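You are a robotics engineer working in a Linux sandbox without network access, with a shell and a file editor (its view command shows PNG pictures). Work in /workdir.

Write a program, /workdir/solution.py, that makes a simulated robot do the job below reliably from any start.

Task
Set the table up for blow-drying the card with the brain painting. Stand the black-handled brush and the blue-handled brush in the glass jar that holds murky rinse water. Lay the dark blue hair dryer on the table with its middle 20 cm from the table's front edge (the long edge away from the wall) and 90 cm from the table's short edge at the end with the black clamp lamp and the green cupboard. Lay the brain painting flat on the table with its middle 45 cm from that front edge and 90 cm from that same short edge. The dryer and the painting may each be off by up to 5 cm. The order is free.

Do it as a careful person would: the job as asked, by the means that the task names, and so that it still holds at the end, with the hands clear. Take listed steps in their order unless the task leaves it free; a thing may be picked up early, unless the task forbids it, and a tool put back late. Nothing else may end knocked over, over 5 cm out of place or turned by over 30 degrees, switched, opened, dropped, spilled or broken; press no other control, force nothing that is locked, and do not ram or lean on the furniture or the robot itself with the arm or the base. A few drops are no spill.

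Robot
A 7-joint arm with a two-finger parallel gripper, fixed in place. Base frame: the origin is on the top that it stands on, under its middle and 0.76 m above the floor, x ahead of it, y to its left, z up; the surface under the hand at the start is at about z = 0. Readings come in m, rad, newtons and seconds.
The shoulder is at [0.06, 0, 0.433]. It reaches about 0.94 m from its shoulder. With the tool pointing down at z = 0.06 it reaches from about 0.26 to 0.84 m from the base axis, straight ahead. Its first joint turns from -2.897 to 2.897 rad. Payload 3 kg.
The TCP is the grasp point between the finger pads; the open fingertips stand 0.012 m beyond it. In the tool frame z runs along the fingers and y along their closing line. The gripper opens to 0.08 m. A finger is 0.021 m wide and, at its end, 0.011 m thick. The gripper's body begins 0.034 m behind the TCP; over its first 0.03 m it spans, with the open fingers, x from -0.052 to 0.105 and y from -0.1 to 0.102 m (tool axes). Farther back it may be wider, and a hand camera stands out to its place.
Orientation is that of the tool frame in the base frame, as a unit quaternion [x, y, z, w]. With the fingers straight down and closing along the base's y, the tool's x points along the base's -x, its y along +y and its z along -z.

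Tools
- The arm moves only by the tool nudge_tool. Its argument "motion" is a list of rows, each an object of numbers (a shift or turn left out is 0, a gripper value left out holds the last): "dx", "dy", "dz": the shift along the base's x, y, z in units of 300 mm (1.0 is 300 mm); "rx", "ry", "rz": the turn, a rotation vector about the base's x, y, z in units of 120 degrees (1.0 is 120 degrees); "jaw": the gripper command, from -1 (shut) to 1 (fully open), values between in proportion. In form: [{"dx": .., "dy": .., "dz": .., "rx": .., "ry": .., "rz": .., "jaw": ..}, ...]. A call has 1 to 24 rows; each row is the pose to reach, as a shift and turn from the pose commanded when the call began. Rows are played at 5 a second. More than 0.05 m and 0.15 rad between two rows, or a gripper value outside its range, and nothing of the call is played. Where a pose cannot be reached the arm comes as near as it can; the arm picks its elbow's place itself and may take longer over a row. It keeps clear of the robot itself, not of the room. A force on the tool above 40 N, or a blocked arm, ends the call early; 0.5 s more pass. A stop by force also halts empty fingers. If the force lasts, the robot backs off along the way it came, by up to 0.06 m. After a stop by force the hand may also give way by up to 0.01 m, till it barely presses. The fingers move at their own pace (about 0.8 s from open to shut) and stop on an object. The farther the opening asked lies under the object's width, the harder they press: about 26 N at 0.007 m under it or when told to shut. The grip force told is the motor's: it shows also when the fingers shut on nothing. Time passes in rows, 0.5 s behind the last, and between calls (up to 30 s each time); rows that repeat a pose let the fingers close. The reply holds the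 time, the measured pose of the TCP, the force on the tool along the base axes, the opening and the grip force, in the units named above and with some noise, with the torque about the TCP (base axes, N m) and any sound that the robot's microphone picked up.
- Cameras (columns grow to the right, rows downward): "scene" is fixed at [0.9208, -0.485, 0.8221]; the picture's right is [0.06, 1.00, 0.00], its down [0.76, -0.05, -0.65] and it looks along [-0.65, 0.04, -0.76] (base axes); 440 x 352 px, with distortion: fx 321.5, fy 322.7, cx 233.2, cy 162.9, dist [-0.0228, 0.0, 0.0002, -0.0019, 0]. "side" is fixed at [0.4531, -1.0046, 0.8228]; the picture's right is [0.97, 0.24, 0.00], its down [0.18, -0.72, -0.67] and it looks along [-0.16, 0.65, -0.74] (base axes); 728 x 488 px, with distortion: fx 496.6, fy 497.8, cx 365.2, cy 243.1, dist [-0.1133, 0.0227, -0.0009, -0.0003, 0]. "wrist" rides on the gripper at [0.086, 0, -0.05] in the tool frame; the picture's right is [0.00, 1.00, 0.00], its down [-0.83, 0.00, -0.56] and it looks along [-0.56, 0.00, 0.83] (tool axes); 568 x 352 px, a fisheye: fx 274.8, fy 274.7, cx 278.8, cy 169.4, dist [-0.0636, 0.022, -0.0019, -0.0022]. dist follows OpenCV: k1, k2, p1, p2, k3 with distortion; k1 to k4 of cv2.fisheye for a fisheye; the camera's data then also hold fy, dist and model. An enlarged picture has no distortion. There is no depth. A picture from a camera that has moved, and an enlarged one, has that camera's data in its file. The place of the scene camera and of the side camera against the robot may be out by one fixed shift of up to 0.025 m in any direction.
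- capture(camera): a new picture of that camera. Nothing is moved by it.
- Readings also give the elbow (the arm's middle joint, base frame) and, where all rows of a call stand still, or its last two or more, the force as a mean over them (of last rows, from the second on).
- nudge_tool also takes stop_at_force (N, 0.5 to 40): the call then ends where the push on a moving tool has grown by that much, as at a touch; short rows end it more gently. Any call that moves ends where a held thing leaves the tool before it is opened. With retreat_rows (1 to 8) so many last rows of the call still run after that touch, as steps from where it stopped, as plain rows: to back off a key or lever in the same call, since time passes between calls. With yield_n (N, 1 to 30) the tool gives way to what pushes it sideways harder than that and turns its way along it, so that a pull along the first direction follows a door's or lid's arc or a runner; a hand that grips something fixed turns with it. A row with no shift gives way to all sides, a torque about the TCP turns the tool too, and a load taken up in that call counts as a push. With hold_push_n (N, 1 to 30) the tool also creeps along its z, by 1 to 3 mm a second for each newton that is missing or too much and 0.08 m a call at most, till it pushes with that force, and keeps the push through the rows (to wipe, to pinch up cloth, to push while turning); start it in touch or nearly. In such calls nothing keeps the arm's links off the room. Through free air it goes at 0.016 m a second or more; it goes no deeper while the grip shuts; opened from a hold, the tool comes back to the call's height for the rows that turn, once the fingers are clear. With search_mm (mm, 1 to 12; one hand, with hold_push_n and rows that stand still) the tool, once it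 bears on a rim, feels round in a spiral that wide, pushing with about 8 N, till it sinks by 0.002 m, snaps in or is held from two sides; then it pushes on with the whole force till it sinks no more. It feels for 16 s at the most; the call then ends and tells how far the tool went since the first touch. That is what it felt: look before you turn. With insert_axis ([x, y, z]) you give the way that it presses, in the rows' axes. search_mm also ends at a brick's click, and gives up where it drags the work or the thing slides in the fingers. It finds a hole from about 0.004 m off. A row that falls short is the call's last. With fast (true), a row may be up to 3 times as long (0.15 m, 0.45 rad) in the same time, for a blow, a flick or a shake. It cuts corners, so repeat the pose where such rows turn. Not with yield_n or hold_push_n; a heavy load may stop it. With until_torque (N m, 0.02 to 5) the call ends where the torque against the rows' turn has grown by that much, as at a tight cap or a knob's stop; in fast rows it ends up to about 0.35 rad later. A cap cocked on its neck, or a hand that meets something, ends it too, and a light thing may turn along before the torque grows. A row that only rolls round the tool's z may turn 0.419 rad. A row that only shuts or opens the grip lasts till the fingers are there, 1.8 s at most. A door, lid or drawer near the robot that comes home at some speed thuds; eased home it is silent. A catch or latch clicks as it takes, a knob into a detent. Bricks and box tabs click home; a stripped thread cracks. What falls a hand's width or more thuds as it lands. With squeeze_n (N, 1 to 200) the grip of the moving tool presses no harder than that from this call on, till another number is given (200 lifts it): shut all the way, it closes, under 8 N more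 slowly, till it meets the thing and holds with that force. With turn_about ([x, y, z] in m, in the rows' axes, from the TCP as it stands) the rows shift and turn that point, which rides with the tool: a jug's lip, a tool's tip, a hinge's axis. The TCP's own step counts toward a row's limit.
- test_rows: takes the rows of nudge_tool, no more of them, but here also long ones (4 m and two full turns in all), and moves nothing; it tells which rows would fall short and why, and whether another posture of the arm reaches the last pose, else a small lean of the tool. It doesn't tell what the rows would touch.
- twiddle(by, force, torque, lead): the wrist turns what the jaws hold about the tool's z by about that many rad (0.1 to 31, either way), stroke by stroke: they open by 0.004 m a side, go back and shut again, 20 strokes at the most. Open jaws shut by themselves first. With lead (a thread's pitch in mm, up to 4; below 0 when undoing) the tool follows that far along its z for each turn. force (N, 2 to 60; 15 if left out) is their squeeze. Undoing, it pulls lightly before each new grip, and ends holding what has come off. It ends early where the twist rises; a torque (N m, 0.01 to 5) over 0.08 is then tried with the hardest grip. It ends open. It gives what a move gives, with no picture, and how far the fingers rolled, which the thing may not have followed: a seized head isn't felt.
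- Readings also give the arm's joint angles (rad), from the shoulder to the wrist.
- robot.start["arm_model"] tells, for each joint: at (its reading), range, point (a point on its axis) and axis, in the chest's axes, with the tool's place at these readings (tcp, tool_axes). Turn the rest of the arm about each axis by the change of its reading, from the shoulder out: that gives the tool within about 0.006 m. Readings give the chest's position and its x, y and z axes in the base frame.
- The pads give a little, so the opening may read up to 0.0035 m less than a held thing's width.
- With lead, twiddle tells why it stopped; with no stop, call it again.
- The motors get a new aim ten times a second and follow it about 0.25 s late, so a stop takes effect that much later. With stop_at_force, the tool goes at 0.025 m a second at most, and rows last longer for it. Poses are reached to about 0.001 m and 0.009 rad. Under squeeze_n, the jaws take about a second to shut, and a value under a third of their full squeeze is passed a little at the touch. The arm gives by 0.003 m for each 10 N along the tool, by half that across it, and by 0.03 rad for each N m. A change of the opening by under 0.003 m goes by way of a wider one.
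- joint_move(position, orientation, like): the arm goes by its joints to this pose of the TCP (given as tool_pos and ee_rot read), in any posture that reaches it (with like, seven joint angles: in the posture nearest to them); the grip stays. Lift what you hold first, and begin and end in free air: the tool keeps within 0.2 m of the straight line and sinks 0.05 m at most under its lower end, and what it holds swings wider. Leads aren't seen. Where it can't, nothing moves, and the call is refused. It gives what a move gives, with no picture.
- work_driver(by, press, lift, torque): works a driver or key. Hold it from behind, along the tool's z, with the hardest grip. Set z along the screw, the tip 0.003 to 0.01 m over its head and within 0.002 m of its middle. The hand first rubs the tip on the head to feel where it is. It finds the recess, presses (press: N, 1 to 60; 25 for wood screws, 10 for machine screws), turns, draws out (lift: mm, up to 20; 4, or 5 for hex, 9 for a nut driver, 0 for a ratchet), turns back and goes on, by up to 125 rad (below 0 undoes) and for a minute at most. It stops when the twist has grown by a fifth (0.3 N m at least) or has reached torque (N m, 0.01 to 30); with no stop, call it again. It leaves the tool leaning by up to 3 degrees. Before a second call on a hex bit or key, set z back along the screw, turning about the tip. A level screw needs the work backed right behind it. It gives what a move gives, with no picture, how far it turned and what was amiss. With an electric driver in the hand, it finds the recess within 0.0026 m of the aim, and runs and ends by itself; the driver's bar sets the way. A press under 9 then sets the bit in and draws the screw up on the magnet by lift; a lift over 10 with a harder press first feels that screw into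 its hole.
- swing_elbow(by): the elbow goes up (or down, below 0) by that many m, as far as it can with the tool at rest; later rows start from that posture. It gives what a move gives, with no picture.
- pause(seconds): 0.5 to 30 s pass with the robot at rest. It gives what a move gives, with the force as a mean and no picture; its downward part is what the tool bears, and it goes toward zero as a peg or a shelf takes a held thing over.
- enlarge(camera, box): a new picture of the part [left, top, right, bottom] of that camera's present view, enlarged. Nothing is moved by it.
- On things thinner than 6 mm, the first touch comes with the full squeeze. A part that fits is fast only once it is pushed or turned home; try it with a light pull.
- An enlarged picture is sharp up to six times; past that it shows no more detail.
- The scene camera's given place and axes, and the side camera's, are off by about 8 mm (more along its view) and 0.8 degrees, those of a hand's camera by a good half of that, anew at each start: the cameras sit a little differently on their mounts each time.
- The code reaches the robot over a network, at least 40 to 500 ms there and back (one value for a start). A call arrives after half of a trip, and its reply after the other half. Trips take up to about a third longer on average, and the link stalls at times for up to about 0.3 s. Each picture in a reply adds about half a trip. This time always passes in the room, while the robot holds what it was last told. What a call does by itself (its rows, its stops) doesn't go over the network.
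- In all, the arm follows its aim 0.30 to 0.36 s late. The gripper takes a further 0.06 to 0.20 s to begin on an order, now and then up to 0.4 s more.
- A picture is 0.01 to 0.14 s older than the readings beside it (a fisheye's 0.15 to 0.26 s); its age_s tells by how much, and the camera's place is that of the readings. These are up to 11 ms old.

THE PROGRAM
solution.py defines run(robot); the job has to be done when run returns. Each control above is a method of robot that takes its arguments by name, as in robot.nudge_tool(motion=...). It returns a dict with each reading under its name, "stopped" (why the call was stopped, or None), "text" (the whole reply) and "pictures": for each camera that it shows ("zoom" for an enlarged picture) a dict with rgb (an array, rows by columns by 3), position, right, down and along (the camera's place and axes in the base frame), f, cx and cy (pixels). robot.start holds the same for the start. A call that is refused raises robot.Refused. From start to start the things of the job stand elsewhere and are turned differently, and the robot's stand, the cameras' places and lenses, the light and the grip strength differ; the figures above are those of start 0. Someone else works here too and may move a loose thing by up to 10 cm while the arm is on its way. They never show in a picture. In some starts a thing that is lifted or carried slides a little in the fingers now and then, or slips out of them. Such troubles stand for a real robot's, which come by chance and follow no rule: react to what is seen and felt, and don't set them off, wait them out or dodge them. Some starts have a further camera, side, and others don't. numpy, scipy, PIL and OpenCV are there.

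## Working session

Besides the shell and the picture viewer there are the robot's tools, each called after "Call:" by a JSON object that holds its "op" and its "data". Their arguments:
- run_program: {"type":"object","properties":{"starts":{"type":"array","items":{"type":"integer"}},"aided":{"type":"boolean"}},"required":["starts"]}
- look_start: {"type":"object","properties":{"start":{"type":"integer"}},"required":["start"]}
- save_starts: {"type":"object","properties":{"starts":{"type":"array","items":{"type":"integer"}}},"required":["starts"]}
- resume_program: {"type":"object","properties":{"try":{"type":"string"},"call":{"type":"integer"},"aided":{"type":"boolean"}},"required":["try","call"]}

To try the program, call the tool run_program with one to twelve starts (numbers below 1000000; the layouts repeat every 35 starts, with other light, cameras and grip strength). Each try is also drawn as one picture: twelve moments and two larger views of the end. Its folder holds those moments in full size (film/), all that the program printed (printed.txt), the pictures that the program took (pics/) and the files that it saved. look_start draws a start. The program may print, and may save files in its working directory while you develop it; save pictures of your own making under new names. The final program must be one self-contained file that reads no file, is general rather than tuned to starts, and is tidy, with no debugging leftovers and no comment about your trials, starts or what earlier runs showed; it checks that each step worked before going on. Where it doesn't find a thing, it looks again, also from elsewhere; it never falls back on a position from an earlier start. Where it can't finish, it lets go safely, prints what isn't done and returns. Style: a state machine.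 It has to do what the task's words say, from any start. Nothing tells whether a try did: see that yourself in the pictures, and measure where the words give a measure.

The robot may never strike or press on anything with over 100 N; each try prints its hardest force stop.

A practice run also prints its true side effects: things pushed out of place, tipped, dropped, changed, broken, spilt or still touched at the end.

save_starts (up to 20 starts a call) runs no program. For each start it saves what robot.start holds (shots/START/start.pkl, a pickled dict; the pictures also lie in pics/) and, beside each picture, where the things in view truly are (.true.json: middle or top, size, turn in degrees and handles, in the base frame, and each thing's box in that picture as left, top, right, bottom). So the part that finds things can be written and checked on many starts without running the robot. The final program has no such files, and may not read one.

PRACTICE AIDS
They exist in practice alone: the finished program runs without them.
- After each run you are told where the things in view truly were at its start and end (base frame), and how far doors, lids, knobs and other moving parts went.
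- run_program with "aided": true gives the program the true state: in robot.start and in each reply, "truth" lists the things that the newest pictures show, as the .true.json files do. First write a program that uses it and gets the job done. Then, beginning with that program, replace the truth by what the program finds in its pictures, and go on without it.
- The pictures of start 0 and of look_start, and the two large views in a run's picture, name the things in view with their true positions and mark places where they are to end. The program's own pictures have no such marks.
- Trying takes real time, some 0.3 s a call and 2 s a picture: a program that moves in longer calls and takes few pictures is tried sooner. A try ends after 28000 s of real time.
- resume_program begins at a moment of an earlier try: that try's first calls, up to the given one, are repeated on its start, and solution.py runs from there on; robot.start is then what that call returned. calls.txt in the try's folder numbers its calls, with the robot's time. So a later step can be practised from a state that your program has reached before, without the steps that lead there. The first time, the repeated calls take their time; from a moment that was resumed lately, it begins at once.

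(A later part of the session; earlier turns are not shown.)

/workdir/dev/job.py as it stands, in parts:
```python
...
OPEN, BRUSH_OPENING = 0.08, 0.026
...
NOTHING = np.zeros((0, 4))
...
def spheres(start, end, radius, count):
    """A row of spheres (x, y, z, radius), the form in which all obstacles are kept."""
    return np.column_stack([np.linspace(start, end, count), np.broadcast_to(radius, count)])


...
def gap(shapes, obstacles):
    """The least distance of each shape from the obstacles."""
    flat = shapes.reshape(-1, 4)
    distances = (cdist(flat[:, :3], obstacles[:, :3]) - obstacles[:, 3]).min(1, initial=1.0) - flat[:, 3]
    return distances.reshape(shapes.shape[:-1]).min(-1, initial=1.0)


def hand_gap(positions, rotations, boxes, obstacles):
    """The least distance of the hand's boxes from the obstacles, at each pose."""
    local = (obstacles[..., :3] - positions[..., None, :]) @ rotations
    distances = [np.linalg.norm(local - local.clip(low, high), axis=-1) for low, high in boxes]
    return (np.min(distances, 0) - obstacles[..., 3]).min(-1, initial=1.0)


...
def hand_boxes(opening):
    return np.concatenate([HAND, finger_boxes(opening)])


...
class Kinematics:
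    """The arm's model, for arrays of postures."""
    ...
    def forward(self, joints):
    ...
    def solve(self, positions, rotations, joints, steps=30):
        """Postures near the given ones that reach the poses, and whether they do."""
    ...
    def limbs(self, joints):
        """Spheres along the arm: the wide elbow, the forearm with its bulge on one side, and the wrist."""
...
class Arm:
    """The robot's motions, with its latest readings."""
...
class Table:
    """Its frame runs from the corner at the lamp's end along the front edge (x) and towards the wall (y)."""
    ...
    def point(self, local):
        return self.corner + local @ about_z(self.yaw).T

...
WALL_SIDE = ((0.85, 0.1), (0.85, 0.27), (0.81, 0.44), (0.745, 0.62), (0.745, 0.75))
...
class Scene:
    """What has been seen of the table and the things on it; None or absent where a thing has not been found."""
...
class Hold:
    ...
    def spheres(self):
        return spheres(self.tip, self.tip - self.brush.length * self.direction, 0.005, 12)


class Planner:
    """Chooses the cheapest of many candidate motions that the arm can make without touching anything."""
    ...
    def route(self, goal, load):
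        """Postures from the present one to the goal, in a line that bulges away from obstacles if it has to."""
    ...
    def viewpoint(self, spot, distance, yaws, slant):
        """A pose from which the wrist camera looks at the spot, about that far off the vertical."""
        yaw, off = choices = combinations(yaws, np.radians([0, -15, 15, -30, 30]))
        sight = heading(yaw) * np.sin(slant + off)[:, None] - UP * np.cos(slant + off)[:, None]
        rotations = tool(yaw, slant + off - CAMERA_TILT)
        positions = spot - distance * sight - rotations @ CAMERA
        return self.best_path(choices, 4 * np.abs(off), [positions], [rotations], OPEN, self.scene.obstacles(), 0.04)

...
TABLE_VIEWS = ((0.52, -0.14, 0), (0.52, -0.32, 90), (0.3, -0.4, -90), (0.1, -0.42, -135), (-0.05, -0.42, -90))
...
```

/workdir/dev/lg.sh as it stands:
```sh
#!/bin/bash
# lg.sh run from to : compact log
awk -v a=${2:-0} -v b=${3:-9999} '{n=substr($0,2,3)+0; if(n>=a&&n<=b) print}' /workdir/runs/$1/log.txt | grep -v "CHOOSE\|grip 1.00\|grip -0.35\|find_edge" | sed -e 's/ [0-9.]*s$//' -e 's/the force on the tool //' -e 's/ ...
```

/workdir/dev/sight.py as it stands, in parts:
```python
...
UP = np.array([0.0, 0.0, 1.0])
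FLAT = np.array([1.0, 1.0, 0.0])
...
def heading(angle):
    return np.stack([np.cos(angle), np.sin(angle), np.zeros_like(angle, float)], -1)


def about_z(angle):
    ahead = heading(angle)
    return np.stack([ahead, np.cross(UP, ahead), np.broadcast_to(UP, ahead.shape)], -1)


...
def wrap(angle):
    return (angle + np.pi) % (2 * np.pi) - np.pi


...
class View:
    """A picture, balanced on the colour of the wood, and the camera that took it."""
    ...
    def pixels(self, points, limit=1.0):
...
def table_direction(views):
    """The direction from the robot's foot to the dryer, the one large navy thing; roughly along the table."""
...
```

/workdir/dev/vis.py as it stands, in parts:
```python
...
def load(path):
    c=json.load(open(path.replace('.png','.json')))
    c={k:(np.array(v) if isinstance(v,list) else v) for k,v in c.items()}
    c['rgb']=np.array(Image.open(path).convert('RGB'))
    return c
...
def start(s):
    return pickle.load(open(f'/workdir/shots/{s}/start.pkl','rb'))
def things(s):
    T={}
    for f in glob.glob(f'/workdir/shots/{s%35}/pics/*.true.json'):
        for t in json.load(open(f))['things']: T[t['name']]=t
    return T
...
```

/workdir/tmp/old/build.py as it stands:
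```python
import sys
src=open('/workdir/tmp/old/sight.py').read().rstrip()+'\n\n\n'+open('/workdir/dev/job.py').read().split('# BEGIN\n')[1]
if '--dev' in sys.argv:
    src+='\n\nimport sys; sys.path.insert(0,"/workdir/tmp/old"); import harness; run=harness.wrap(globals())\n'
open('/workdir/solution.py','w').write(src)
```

```bash
cd /workdir/dev; bash lg.sh 032_start73 270 420 | grep -v "card\|dryer" | head -50; echo; bash lg.sh 032_start100 130 330 | grep -v "card\|jar\|standing" | head -40; python3 - <<'E'
import cv2,numpy as np
a=cv2.imread('/workdir/runs/032_start100/film.png'); b=cv2.imread('/workdir/runs/032_start73/film.png')
cv2.imwrite('/workdir/tmp/a.png',np.vstack([a[200:1000],b[600:]]))
E
```

```text
[280 510] jar 10 0.72 err [0 1]
[298 544] jar 3 0.69 err [ 0 -1]
[298 544] standing black 3 0.54 err [7 4 6]
[298 544] brush blue- 5 0.51 err [ 0 -1 0]
[298 544] FETCH_BRUSH blue [4. 1. 0.175 0. 0.03 ]
[304 557] brush blue- 1 0.63 err [ 0 -4 0]
[306 562] grip -0.55 -> 0.0184
[308 571] stop: row 8: changed by as much as [0.1726, -0.5779, 0.0138] [-0.1, 0.1, -0.1]
[310 574] grip -0.70 -> 0.0121
[311 576] stop: row 4: changed by as much as [0.1719, -0.5787, 0.0137] [0.6, 0.4, 0.4]
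[313 579] grip -0.82 -> 0.0073
[314 580] stop: row 3: changed by as much as [0.1721, -0.5788, 0.0142] [0.3, 0.5, -0.5]
[316 584] grip -0.93 -> 0.0065
[319 593] grip -0.70 -> 0.0116
[347 632] jar 10 0.71 err [0 1]
[364 660] jar 3 0.73 err [ 0 -1]
[364 660] standing black 3 0.49 err [7 2 6]
[364 660] brush blue- 5 0.94 err [ 1 -1 0]
[364 660] GRASP_BRUSH blue [1. 0.175 0. 0.045]
[370 672] brush blue- 1 0.98 err [ 2 -4 0]
[374 686] stop: row 7: changed by as much as [0.2408, -0.4965, 0.0137] [-0.2, -0.8, 0.9]
[375 688] grip -1.00 -> 0.0050
[376 691] STAND_BRUSH blue 
[382 700] jar 1 0.65 err [ 2 -1]
[382 700] held 0.54 swing -71 slide 12 true-believed [-35. -0. 45.] open 0.0045
[388 712] jar 1 0.64 err [ 2 -1]
[388 712] held 0.64 swing -3 slide 3 true-believed [-5. -1. 1.] open 0.0045
[391 720] jar 1 0.60 err [ 2 -1]
[406 745] jar 3 0.64 err [ 0 -1]
[406 745] standing blue- 3 1.00 err [-1 -5 4]
[406 745] standing black 3 0.54 err [6 3 6]
[406 745] GRASP_DRYER [14 30]
[415 770] grip -1.00 -> 0.0634
[416 772] LAY_DRYER 
[420 785] stop: row 7: changed by as much as [0.3516, -0.6136, 0.0478] [-0.2, -0.9, 0.3]

[132 192] brush blue- 1 1.00 err [ 2 3 -1]
[134 196] grip -0.55 -> 0.0184
[136 204] stop: row 10: changed by as much as [0.3097, -0.7752, 0.0166] [0.0, 0.3, 1.2]
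[138 207] grip -0.70 -> 0.0125
[139 209] stop: row 4: changed by as much as [0.3096, -0.7743, 0.0159] [-0.2, 0.5, 1.6]
[141 212] grip -0.82 -> 0.0067
[142 213] stop: row 5: changed by as much as [0.3097, -0.7748, 0.0155] [0.0, 0.6, 1.4]
[144 216] grip -0.93 -> 0.0068
[147 222] grip -0.70 -> 0.0117
[178 261] dryer 10 0.66 err [-1 3 0]
[182 268] dryer 2 0.72 err [ 0 1 -1]
[195 286] brush blue- 5 0.80 err [4 2 1]
[195 286] brush black 5 0.81 err [1 1 0]
[195 286] GRASP_BRUSH blue [1. 0.175 0. 0.045]
[200 302] brush blue- 1 0.80 err [ 4 2 -1]
[204 314] stop: row 7: changed by as much as [0.3359, -0.6735, 0.0138] [-0.7, 0.1, 0.6]
[205 316] grip -1.00 -> 0.0053
[206 318] STAND_BRUSH blue 
[212 325] held 0.89 swing -1 slide 5 true-believed [ 5. -0. 2.] open 0.0053
[233 359] GRASP_DRYER [0 9]
[239 384] dryer 1 0.46 err [-3 -2 -1]
[242 395] grip -1.00 -> 0.0637
[243 397] LAY_DRYER 
[247 412] stop: row 7: changed by as much as [0.4602, -0.6513, 0.044] [0.8, -0.4, -1.5]
[249 416] SURVEY 
[278 449] dryer 10 0.68 err [ 0 1 -1]
[283 458] dryer 2 0.77 err [ 0 -1 -1]
[295 474] brush black 5 0.82 err [0 0 0]
[295 474] GRASP_BRUSH black [1. 0.175 0. 0.045]
[298 483] brush black 1 0.82 err [0 2 0]
[302 497] stop: row 9: changed by as much as [0.4166, -0.449, 0.0135] [-0.7, -0.5, 0.5]
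[303 498] grip -1.00 -> 0.0047
[304 501] STAND_BRUSH black 
[310 508] held 0.88 swing -0 slide 4 true-believed [3. 0. 1.] open 0.0047
[329 538] SLIDE_CARD [0.785 0. ]
```

View /workdir/tmp/a.png

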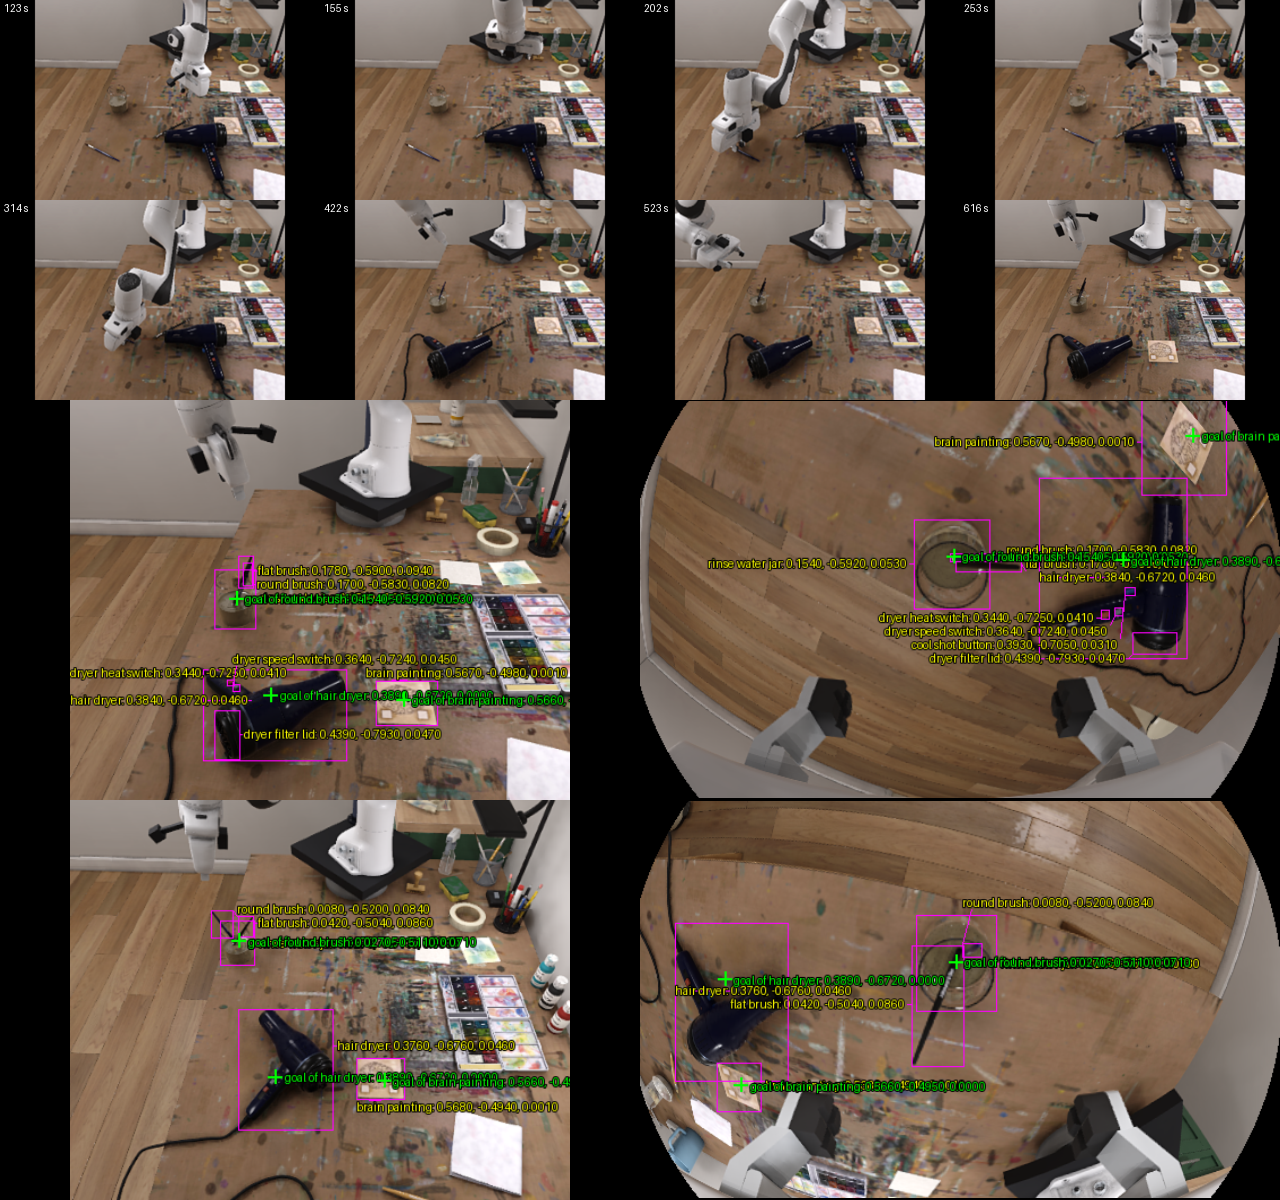

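Call:
{"op": "save_starts", "data": {"starts": [200,201,202,203,204,205,206,207,208,209,210,211,212,213,214,215,216,217,218,219]}}

```text
shots/200: start.pkl, pics/000_scene.true.json, pics/000_wrist.true.json, pics/000_side.true.json
shots/201: start.pkl, pics/000_scene.true.json, pics/000_wrist.true.json, pics/000_side.true.json
shots/202: start.pkl, pics/000_scene.true.json, pics/000_wrist.true.json, pics/000_side.true.json
shots/203: start.pkl, pics/000_scene.true.json, pics/000_wrist.true.json, pics/000_side.true.json
shots/204: start.pkl, pics/000_scene.true.json, pics/000_wrist.true.json, pics/000_side.true.json
shots/205: start.pkl, pics/000_scene.true.json, pics/000_wrist.true.json, pics/000_side.true.json
shots/206: start.pkl, pics/000_scene.true.json, pics/000_wrist.true.json, pics/000_side.true.json
shots/207: start.pkl, pics/000_scene.true.json, pics/000_wrist.true.json, pics/000_side.true.json
shots/208: start.pkl, pics/000_scene.true.json, pics/000_wrist.true.json, pics/000_side.true.json
shots/209: start.pkl, pics/000_scene.true.json, pics/000_wrist.true.json, pics/000_side.true.json
shots/210: start.pkl, pics/000_scene.true.json, pics/000_wrist.true.json, pics/000_side.true.json
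shots/211: start.pkl, pics/000_scene.true.json, pics/000_wrist.true.json, pics/000_side.true.json
shots/212: start.pkl, pics/000_scene.true.json, pics/000_wrist.true.json, pics/000_side.true.json
shots/213: start.pkl, pics/000_scene.true.json, pics/000_wrist.true.json, pics/000_side.true.json
shots/214: start.pkl, pics/000_scene.true.json, pics/000_wrist.true.json, pics/000_side.true.json
shots/215: start.pkl, pics/000_scene.true.json, pics/000_wrist.true.json, pics/000_side.true.json
shots/216: start.pkl, pics/000_scene.true.json, pics/000_wrist.true.json, pics/000_side.true.json
shots/217: start.pkl, pics/000_scene.true.json, pics/000_wrist.true.json, pics/000_side.true.json
shots/218: start.pkl, pics/000_scene.true.json, pics/000_wrist.true.json, pics/000_side.true.json
shots/219: start.pkl, pics/000_scene.true.json, pics/000_wrist.true.json, pics/000_side.true.json
```

Call:
{"op": "save_starts", "data": {"starts": [220,221,222,223,224,225,226,227,228,229,230,231,232,233,234,235,236,237,238,239]}}

```text
shots/220: start.pkl, pics/000_scene.true.json, pics/000_wrist.true.json, pics/000_side.true.json
shots/221: start.pkl, pics/000_scene.true.json, pics/000_wrist.true.json, pics/000_side.true.json
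shots/222: start.pkl, pics/000_scene.true.json, pics/000_wrist.true.json, pics/000_side.true.json
shots/223: start.pkl, pics/000_scene.true.json, pics/000_wrist.true.json, pics/000_side.true.json
shots/224: start.pkl, pics/000_scene.true.json, pics/000_wrist.true.json, pics/000_side.true.json
shots/225: start.pkl, pics/000_scene.true.json, pics/000_wrist.true.json, pics/000_side.true.json
shots/226: start.pkl, pics/000_scene.true.json, pics/000_wrist.true.json, pics/000_side.true.json
shots/227: start.pkl, pics/000_scene.true.json, pics/000_wrist.true.json, pics/000_side.true.json
shots/228: start.pkl, pics/000_scene.true.json, pics/000_wrist.true.json, pics/000_side.true.json
shots/229: start.pkl, pics/000_scene.true.json, pics/000_wrist.true.json, pics/000_side.true.json
shots/230: start.pkl, pics/000_scene.true.json, pics/000_wrist.true.json, pics/000_side.true.json
shots/231: start.pkl, pics/000_scene.true.json, pics/000_wrist.true.json, pics/000_side.true.json
shots/232: start.pkl, pics/000_scene.true.json, pics/000_wrist.true.json, pics/000_side.true.json
shots/233: start.pkl, pics/000_scene.true.json, pics/000_wrist.true.json, pics/000_side.true.json
shots/234: start.pkl, pics/000_scene.true.json, pics/000_wrist.true.json, pics/000_side.true.json
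shots/235: start.pkl, pics/000_scene.true.json, pics/000_wrist.true.json, pics/000_side.true.json
shots/236: start.pkl, pics/000_scene.true.json, pics/000_wrist.true.json, pics/000_side.true.json
shots/237: start.pkl, pics/000_scene.true.json, pics/000_wrist.true.json, pics/000_side.true.json
shots/238: start.pkl, pics/000_scene.true.json, pics/000_wrist.true.json, pics/000_side.true.json
shots/239: start.pkl, pics/000_scene.true.json, pics/000_wrist.true.json, pics/000_side.true.json
```

Call:
{"op": "save_starts", "data": {"starts": [240,241,242,243,244,245,246,247,248,249,250,251,252,253,254,255,256,257,258,259]}}

```text
shots/240: start.pkl, pics/000_scene.true.json, pics/000_wrist.true.json, pics/000_side.true.json
shots/241: start.pkl, pics/000_scene.true.json, pics/000_wrist.true.json, pics/000_side.true.json
shots/242: start.pkl, pics/000_scene.true.json, pics/000_wrist.true.json, pics/000_side.true.json
shots/243: start.pkl, pics/000_scene.true.json, pics/000_wrist.true.json, pics/000_side.true.json
shots/244: start.pkl, pics/000_scene.true.json, pics/000_wrist.true.json, pics/000_side.true.json
shots/245: start.pkl, pics/000_scene.true.json, pics/000_wrist.true.json, pics/000_side.true.json
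shots/246: start.pkl, pics/000_scene.true.json, pics/000_wrist.true.json, pics/000_side.true.json
shots/247: start.pkl, pics/000_scene.true.json, pics/000_wrist.true.json, pics/000_side.true.json
shots/248: start.pkl, pics/000_scene.true.json, pics/000_wrist.true.json, pics/000_side.true.json
shots/249: start.pkl, pics/000_scene.true.json, pics/000_wrist.true.json, pics/000_side.true.json
shots/250: start.pkl, pics/000_scene.true.json, pics/000_wrist.true.json, pics/000_side.true.json
shots/251: start.pkl, pics/000_scene.true.json, pics/000_wrist.true.json, pics/000_side.true.json
shots/252: start.pkl, pics/000_scene.true.json, pics/000_wrist.true.json, pics/000_side.true.json
shots/253: start.pkl, pics/000_scene.true.json, pics/000_wrist.true.json, pics/000_side.true.json
shots/254: start.pkl, pics/000_scene.true.json, pics/000_wrist.true.json, pics/000_side.true.json
shots/255: start.pkl, pics/000_scene.true.json, pics/000_wrist.true.json, pics/000_side.true.json
shots/256: start.pkl, pics/000_scene.true.json, pics/000_wrist.true.json, pics/000_side.true.json
shots/257: start.pkl, pics/000_scene.true.json, pics/000_wrist.true.json, pics/000_side.true.json
shots/258: start.pkl, pics/000_scene.true.json, pics/000_wrist.true.json, pics/000_side.true.json
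shots/259: start.pkl, pics/000_scene.true.json, pics/000_wrist.true.json, pics/000_side.true.json
```

```bash
cd /workdir/dev; cat > f1.py <<'E'
# opening steps on saved starts: direction, jar in the scene view, clearance from lamps in FIND_TABLE
import pickle,sys,json,glob,types
from job import *
import vis
rows=[]
for s in sorted(int(p.split('/')[-1]) for p in glob.glob('../shots/*')):
    if s%2!=int(sys.argv[1]): continue
    st=pickle.load(open(f'../shots/{s}/start.pkl','rb')); alt=s%35 in(2,16,19,21,26)
    yaw=np.radians(45 if alt else -45); head=np.array([-0.102, 0.301, 0.422] if alt else [0.442,-0.039,0.422])
    T=Table(head*FLAT-about_z(yaw)@[0.49,0.685,0],yaw); th=vis.things(s%35)
    d=table_direction([View(st['pictures'][c]) for c in('scene','wrist')]); dry=np.array(th['hair dryer']['centre'])
    v=View(st['pictures']['scene']); px=v.pixels(np.array([th['rinse water jar']['centre']]))[0]; H,W=v.rgb.shape[:2]
    border=min(px[0],px[1],W-px[0],H-px[1])/v.lens['f']*np.linalg.norm(v.place-th['rinse water jar']['centre'])
    if d is None: print(s,'NO DIRECTION'); continue
    K=Kinematics(st); arm=Arm(types.SimpleNamespace(start=st)); P=Planner(K,arm,Scene())
    ob=np.vstack([spheres(*T.point(np.array([(x-0.05,y+dy,z),(x+0.05,y+dy,z)])),0.012,6) for dy in(-0.033,0,0.035) for x,y,z in((0.49,0.685,0.422),(0.968,0.778,0.442))]+[spheres(*T.point([(0.2,*r),(1.4,*r)]),0.1,16) for r in WALL_SIDE[:2]])
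    cl=lambda J:np.minimum(hand_gap(*K.forward(J)[:2],hand_boxes(OPEN),ob),gap(K.limbs(J),ob))
    c0=cl(arm.joints[None])[0]; first=c0
    if wrap(np.arctan2(*arm.position[1::-1])-d)>np.radians(-10):
        goal=np.linalg.norm(arm.position*FLAT)*heading(d-np.radians(10))+arm.position[2]*UP; J=[arm.joints]
        for p in np.linspace(arm.position,goal,15)[1:]: J.append(K.solve(p[None],arm.rotation[None],J[-1][None],8)[0][0])
        first=cl(np.array(J)).min(); arm.joints=J[-1]
    later=1; n=0
    for x,y,a in TABLE_VIEWS:
        p=P.viewpoint(about_z(d)@[x,y,0],0.45,d+np.radians([a,a-15,a+15]),0.0)
        if p:
            n+=1; way=[arm.joints,*P.route(p.joints,NOTHING),p.joints]
            later=min(later,*(cl(np.linspace(a_,b_,8)).min() for a_,b_ in zip(way,way[1:]))); arm.joints=p.joints
    e=np.degrees(wrap(d-np.arctan2(dry[1],dry[0]))); rows.append((e,np.degrees(wrap(d-yaw)),border,c0,first,later,n))
    if abs(e)>10 or border<0.08 or first<min(c0-0.003,0.04) or later<0.05 or n<5: print(s,np.round(rows[-1],3))
print(len(rows),np.round(np.percentile(rows,[0,50,100],axis=0),3))
E
python3 f1.py 0 > ../tmp/f0.txt 2>&1 & python3 f1.py 1; wait; cat ../tmp/f0.txt
```

```text
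21 [10.032 17.281  0.471  0.083  0.083  0.182  5.   ]
37 [12.558 14.621  0.479  0.312  0.312  0.235  5.   ]
50 [[-5.84  -7.804  0.11  -0.036 -0.036  0.176  5.   ]
 [-0.537  0.808  0.412  0.262  0.262  0.242  5.   ]
 [12.558 17.281  0.507  0.344  0.344  0.305  5.   ]]
212 [10.844 12.907  0.446  0.294  0.294  0.253  5.   ]
50 [[-5.556 -8.259  0.134 -0.027 -0.027  0.149  5.   ]
 [ 0.934  1.638  0.407  0.14   0.14   0.245  5.   ]
 [10.844 12.907  0.522  0.341  0.341  0.31   5.   ]]
```

```bash
cd /workdir; ls; ls dev; wc -l dev/sight.py dev/job.py solution.py; cat dev/build.py; cat dev/ed.py
```

```text
dev
dump.py
pics
runs
shots
solution.py
start0
tmp
__pycache__
b1.py
b2.py
base.py
build.py
calls.py
chk.py
ds.py
e1.py
e2.py
e3.py
ed.py
f1.py
h1.py
h2.py
h3.py
harness.py
j1.py
j2.py
job.py
k1.py
kin.py
lg.sh
mont.py
o1.py
p1.py
plan.py
r1.py
s1.py
sight.py
t1.py
t10.py
t2.py
t3.py
t4.py
t5.py
t6.py
t7.py
t8.py
t9.py
v1.py
v2.py
v3.py
v4.py
v5.py
vis.py
w1.py
w2.py
w3.py
x_drag.py
x_grasp.py
   479 dev/sight.py
   949 dev/job.py
  1431 solution.py
  2859 total
import sys
src=open('/workdir/dev/sight.py').read().rstrip()+'\n\n\n'+open('/workdir/dev/job.py').read().split('# BEGIN\n')[1]
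if '--dev' in sys.argv:
    src+='\n\nimport sys; sys.path.insert(0,"/workdir/dev"); import harness; run=harness.wrap(globals())\n'
open('/workdir/solution.py','w').write(src)
class F:
    def __init__(s,p): s.p='/workdir/dev/'+p; s.t=open(s.p).read()
    def __call__(s,a,b,n=1):
        assert s.t.count(a)==n,(a,s.t.count(a)); s.t=s.t.replace(a,b); return s
    def between(s,a,b,new):
        i=s.t.index(a); k=s.t.index(b,i); s.t=s.t[:i]+new+s.t[k:]; return s
    def save(s): open(s.p,'w').write(s.t)
```

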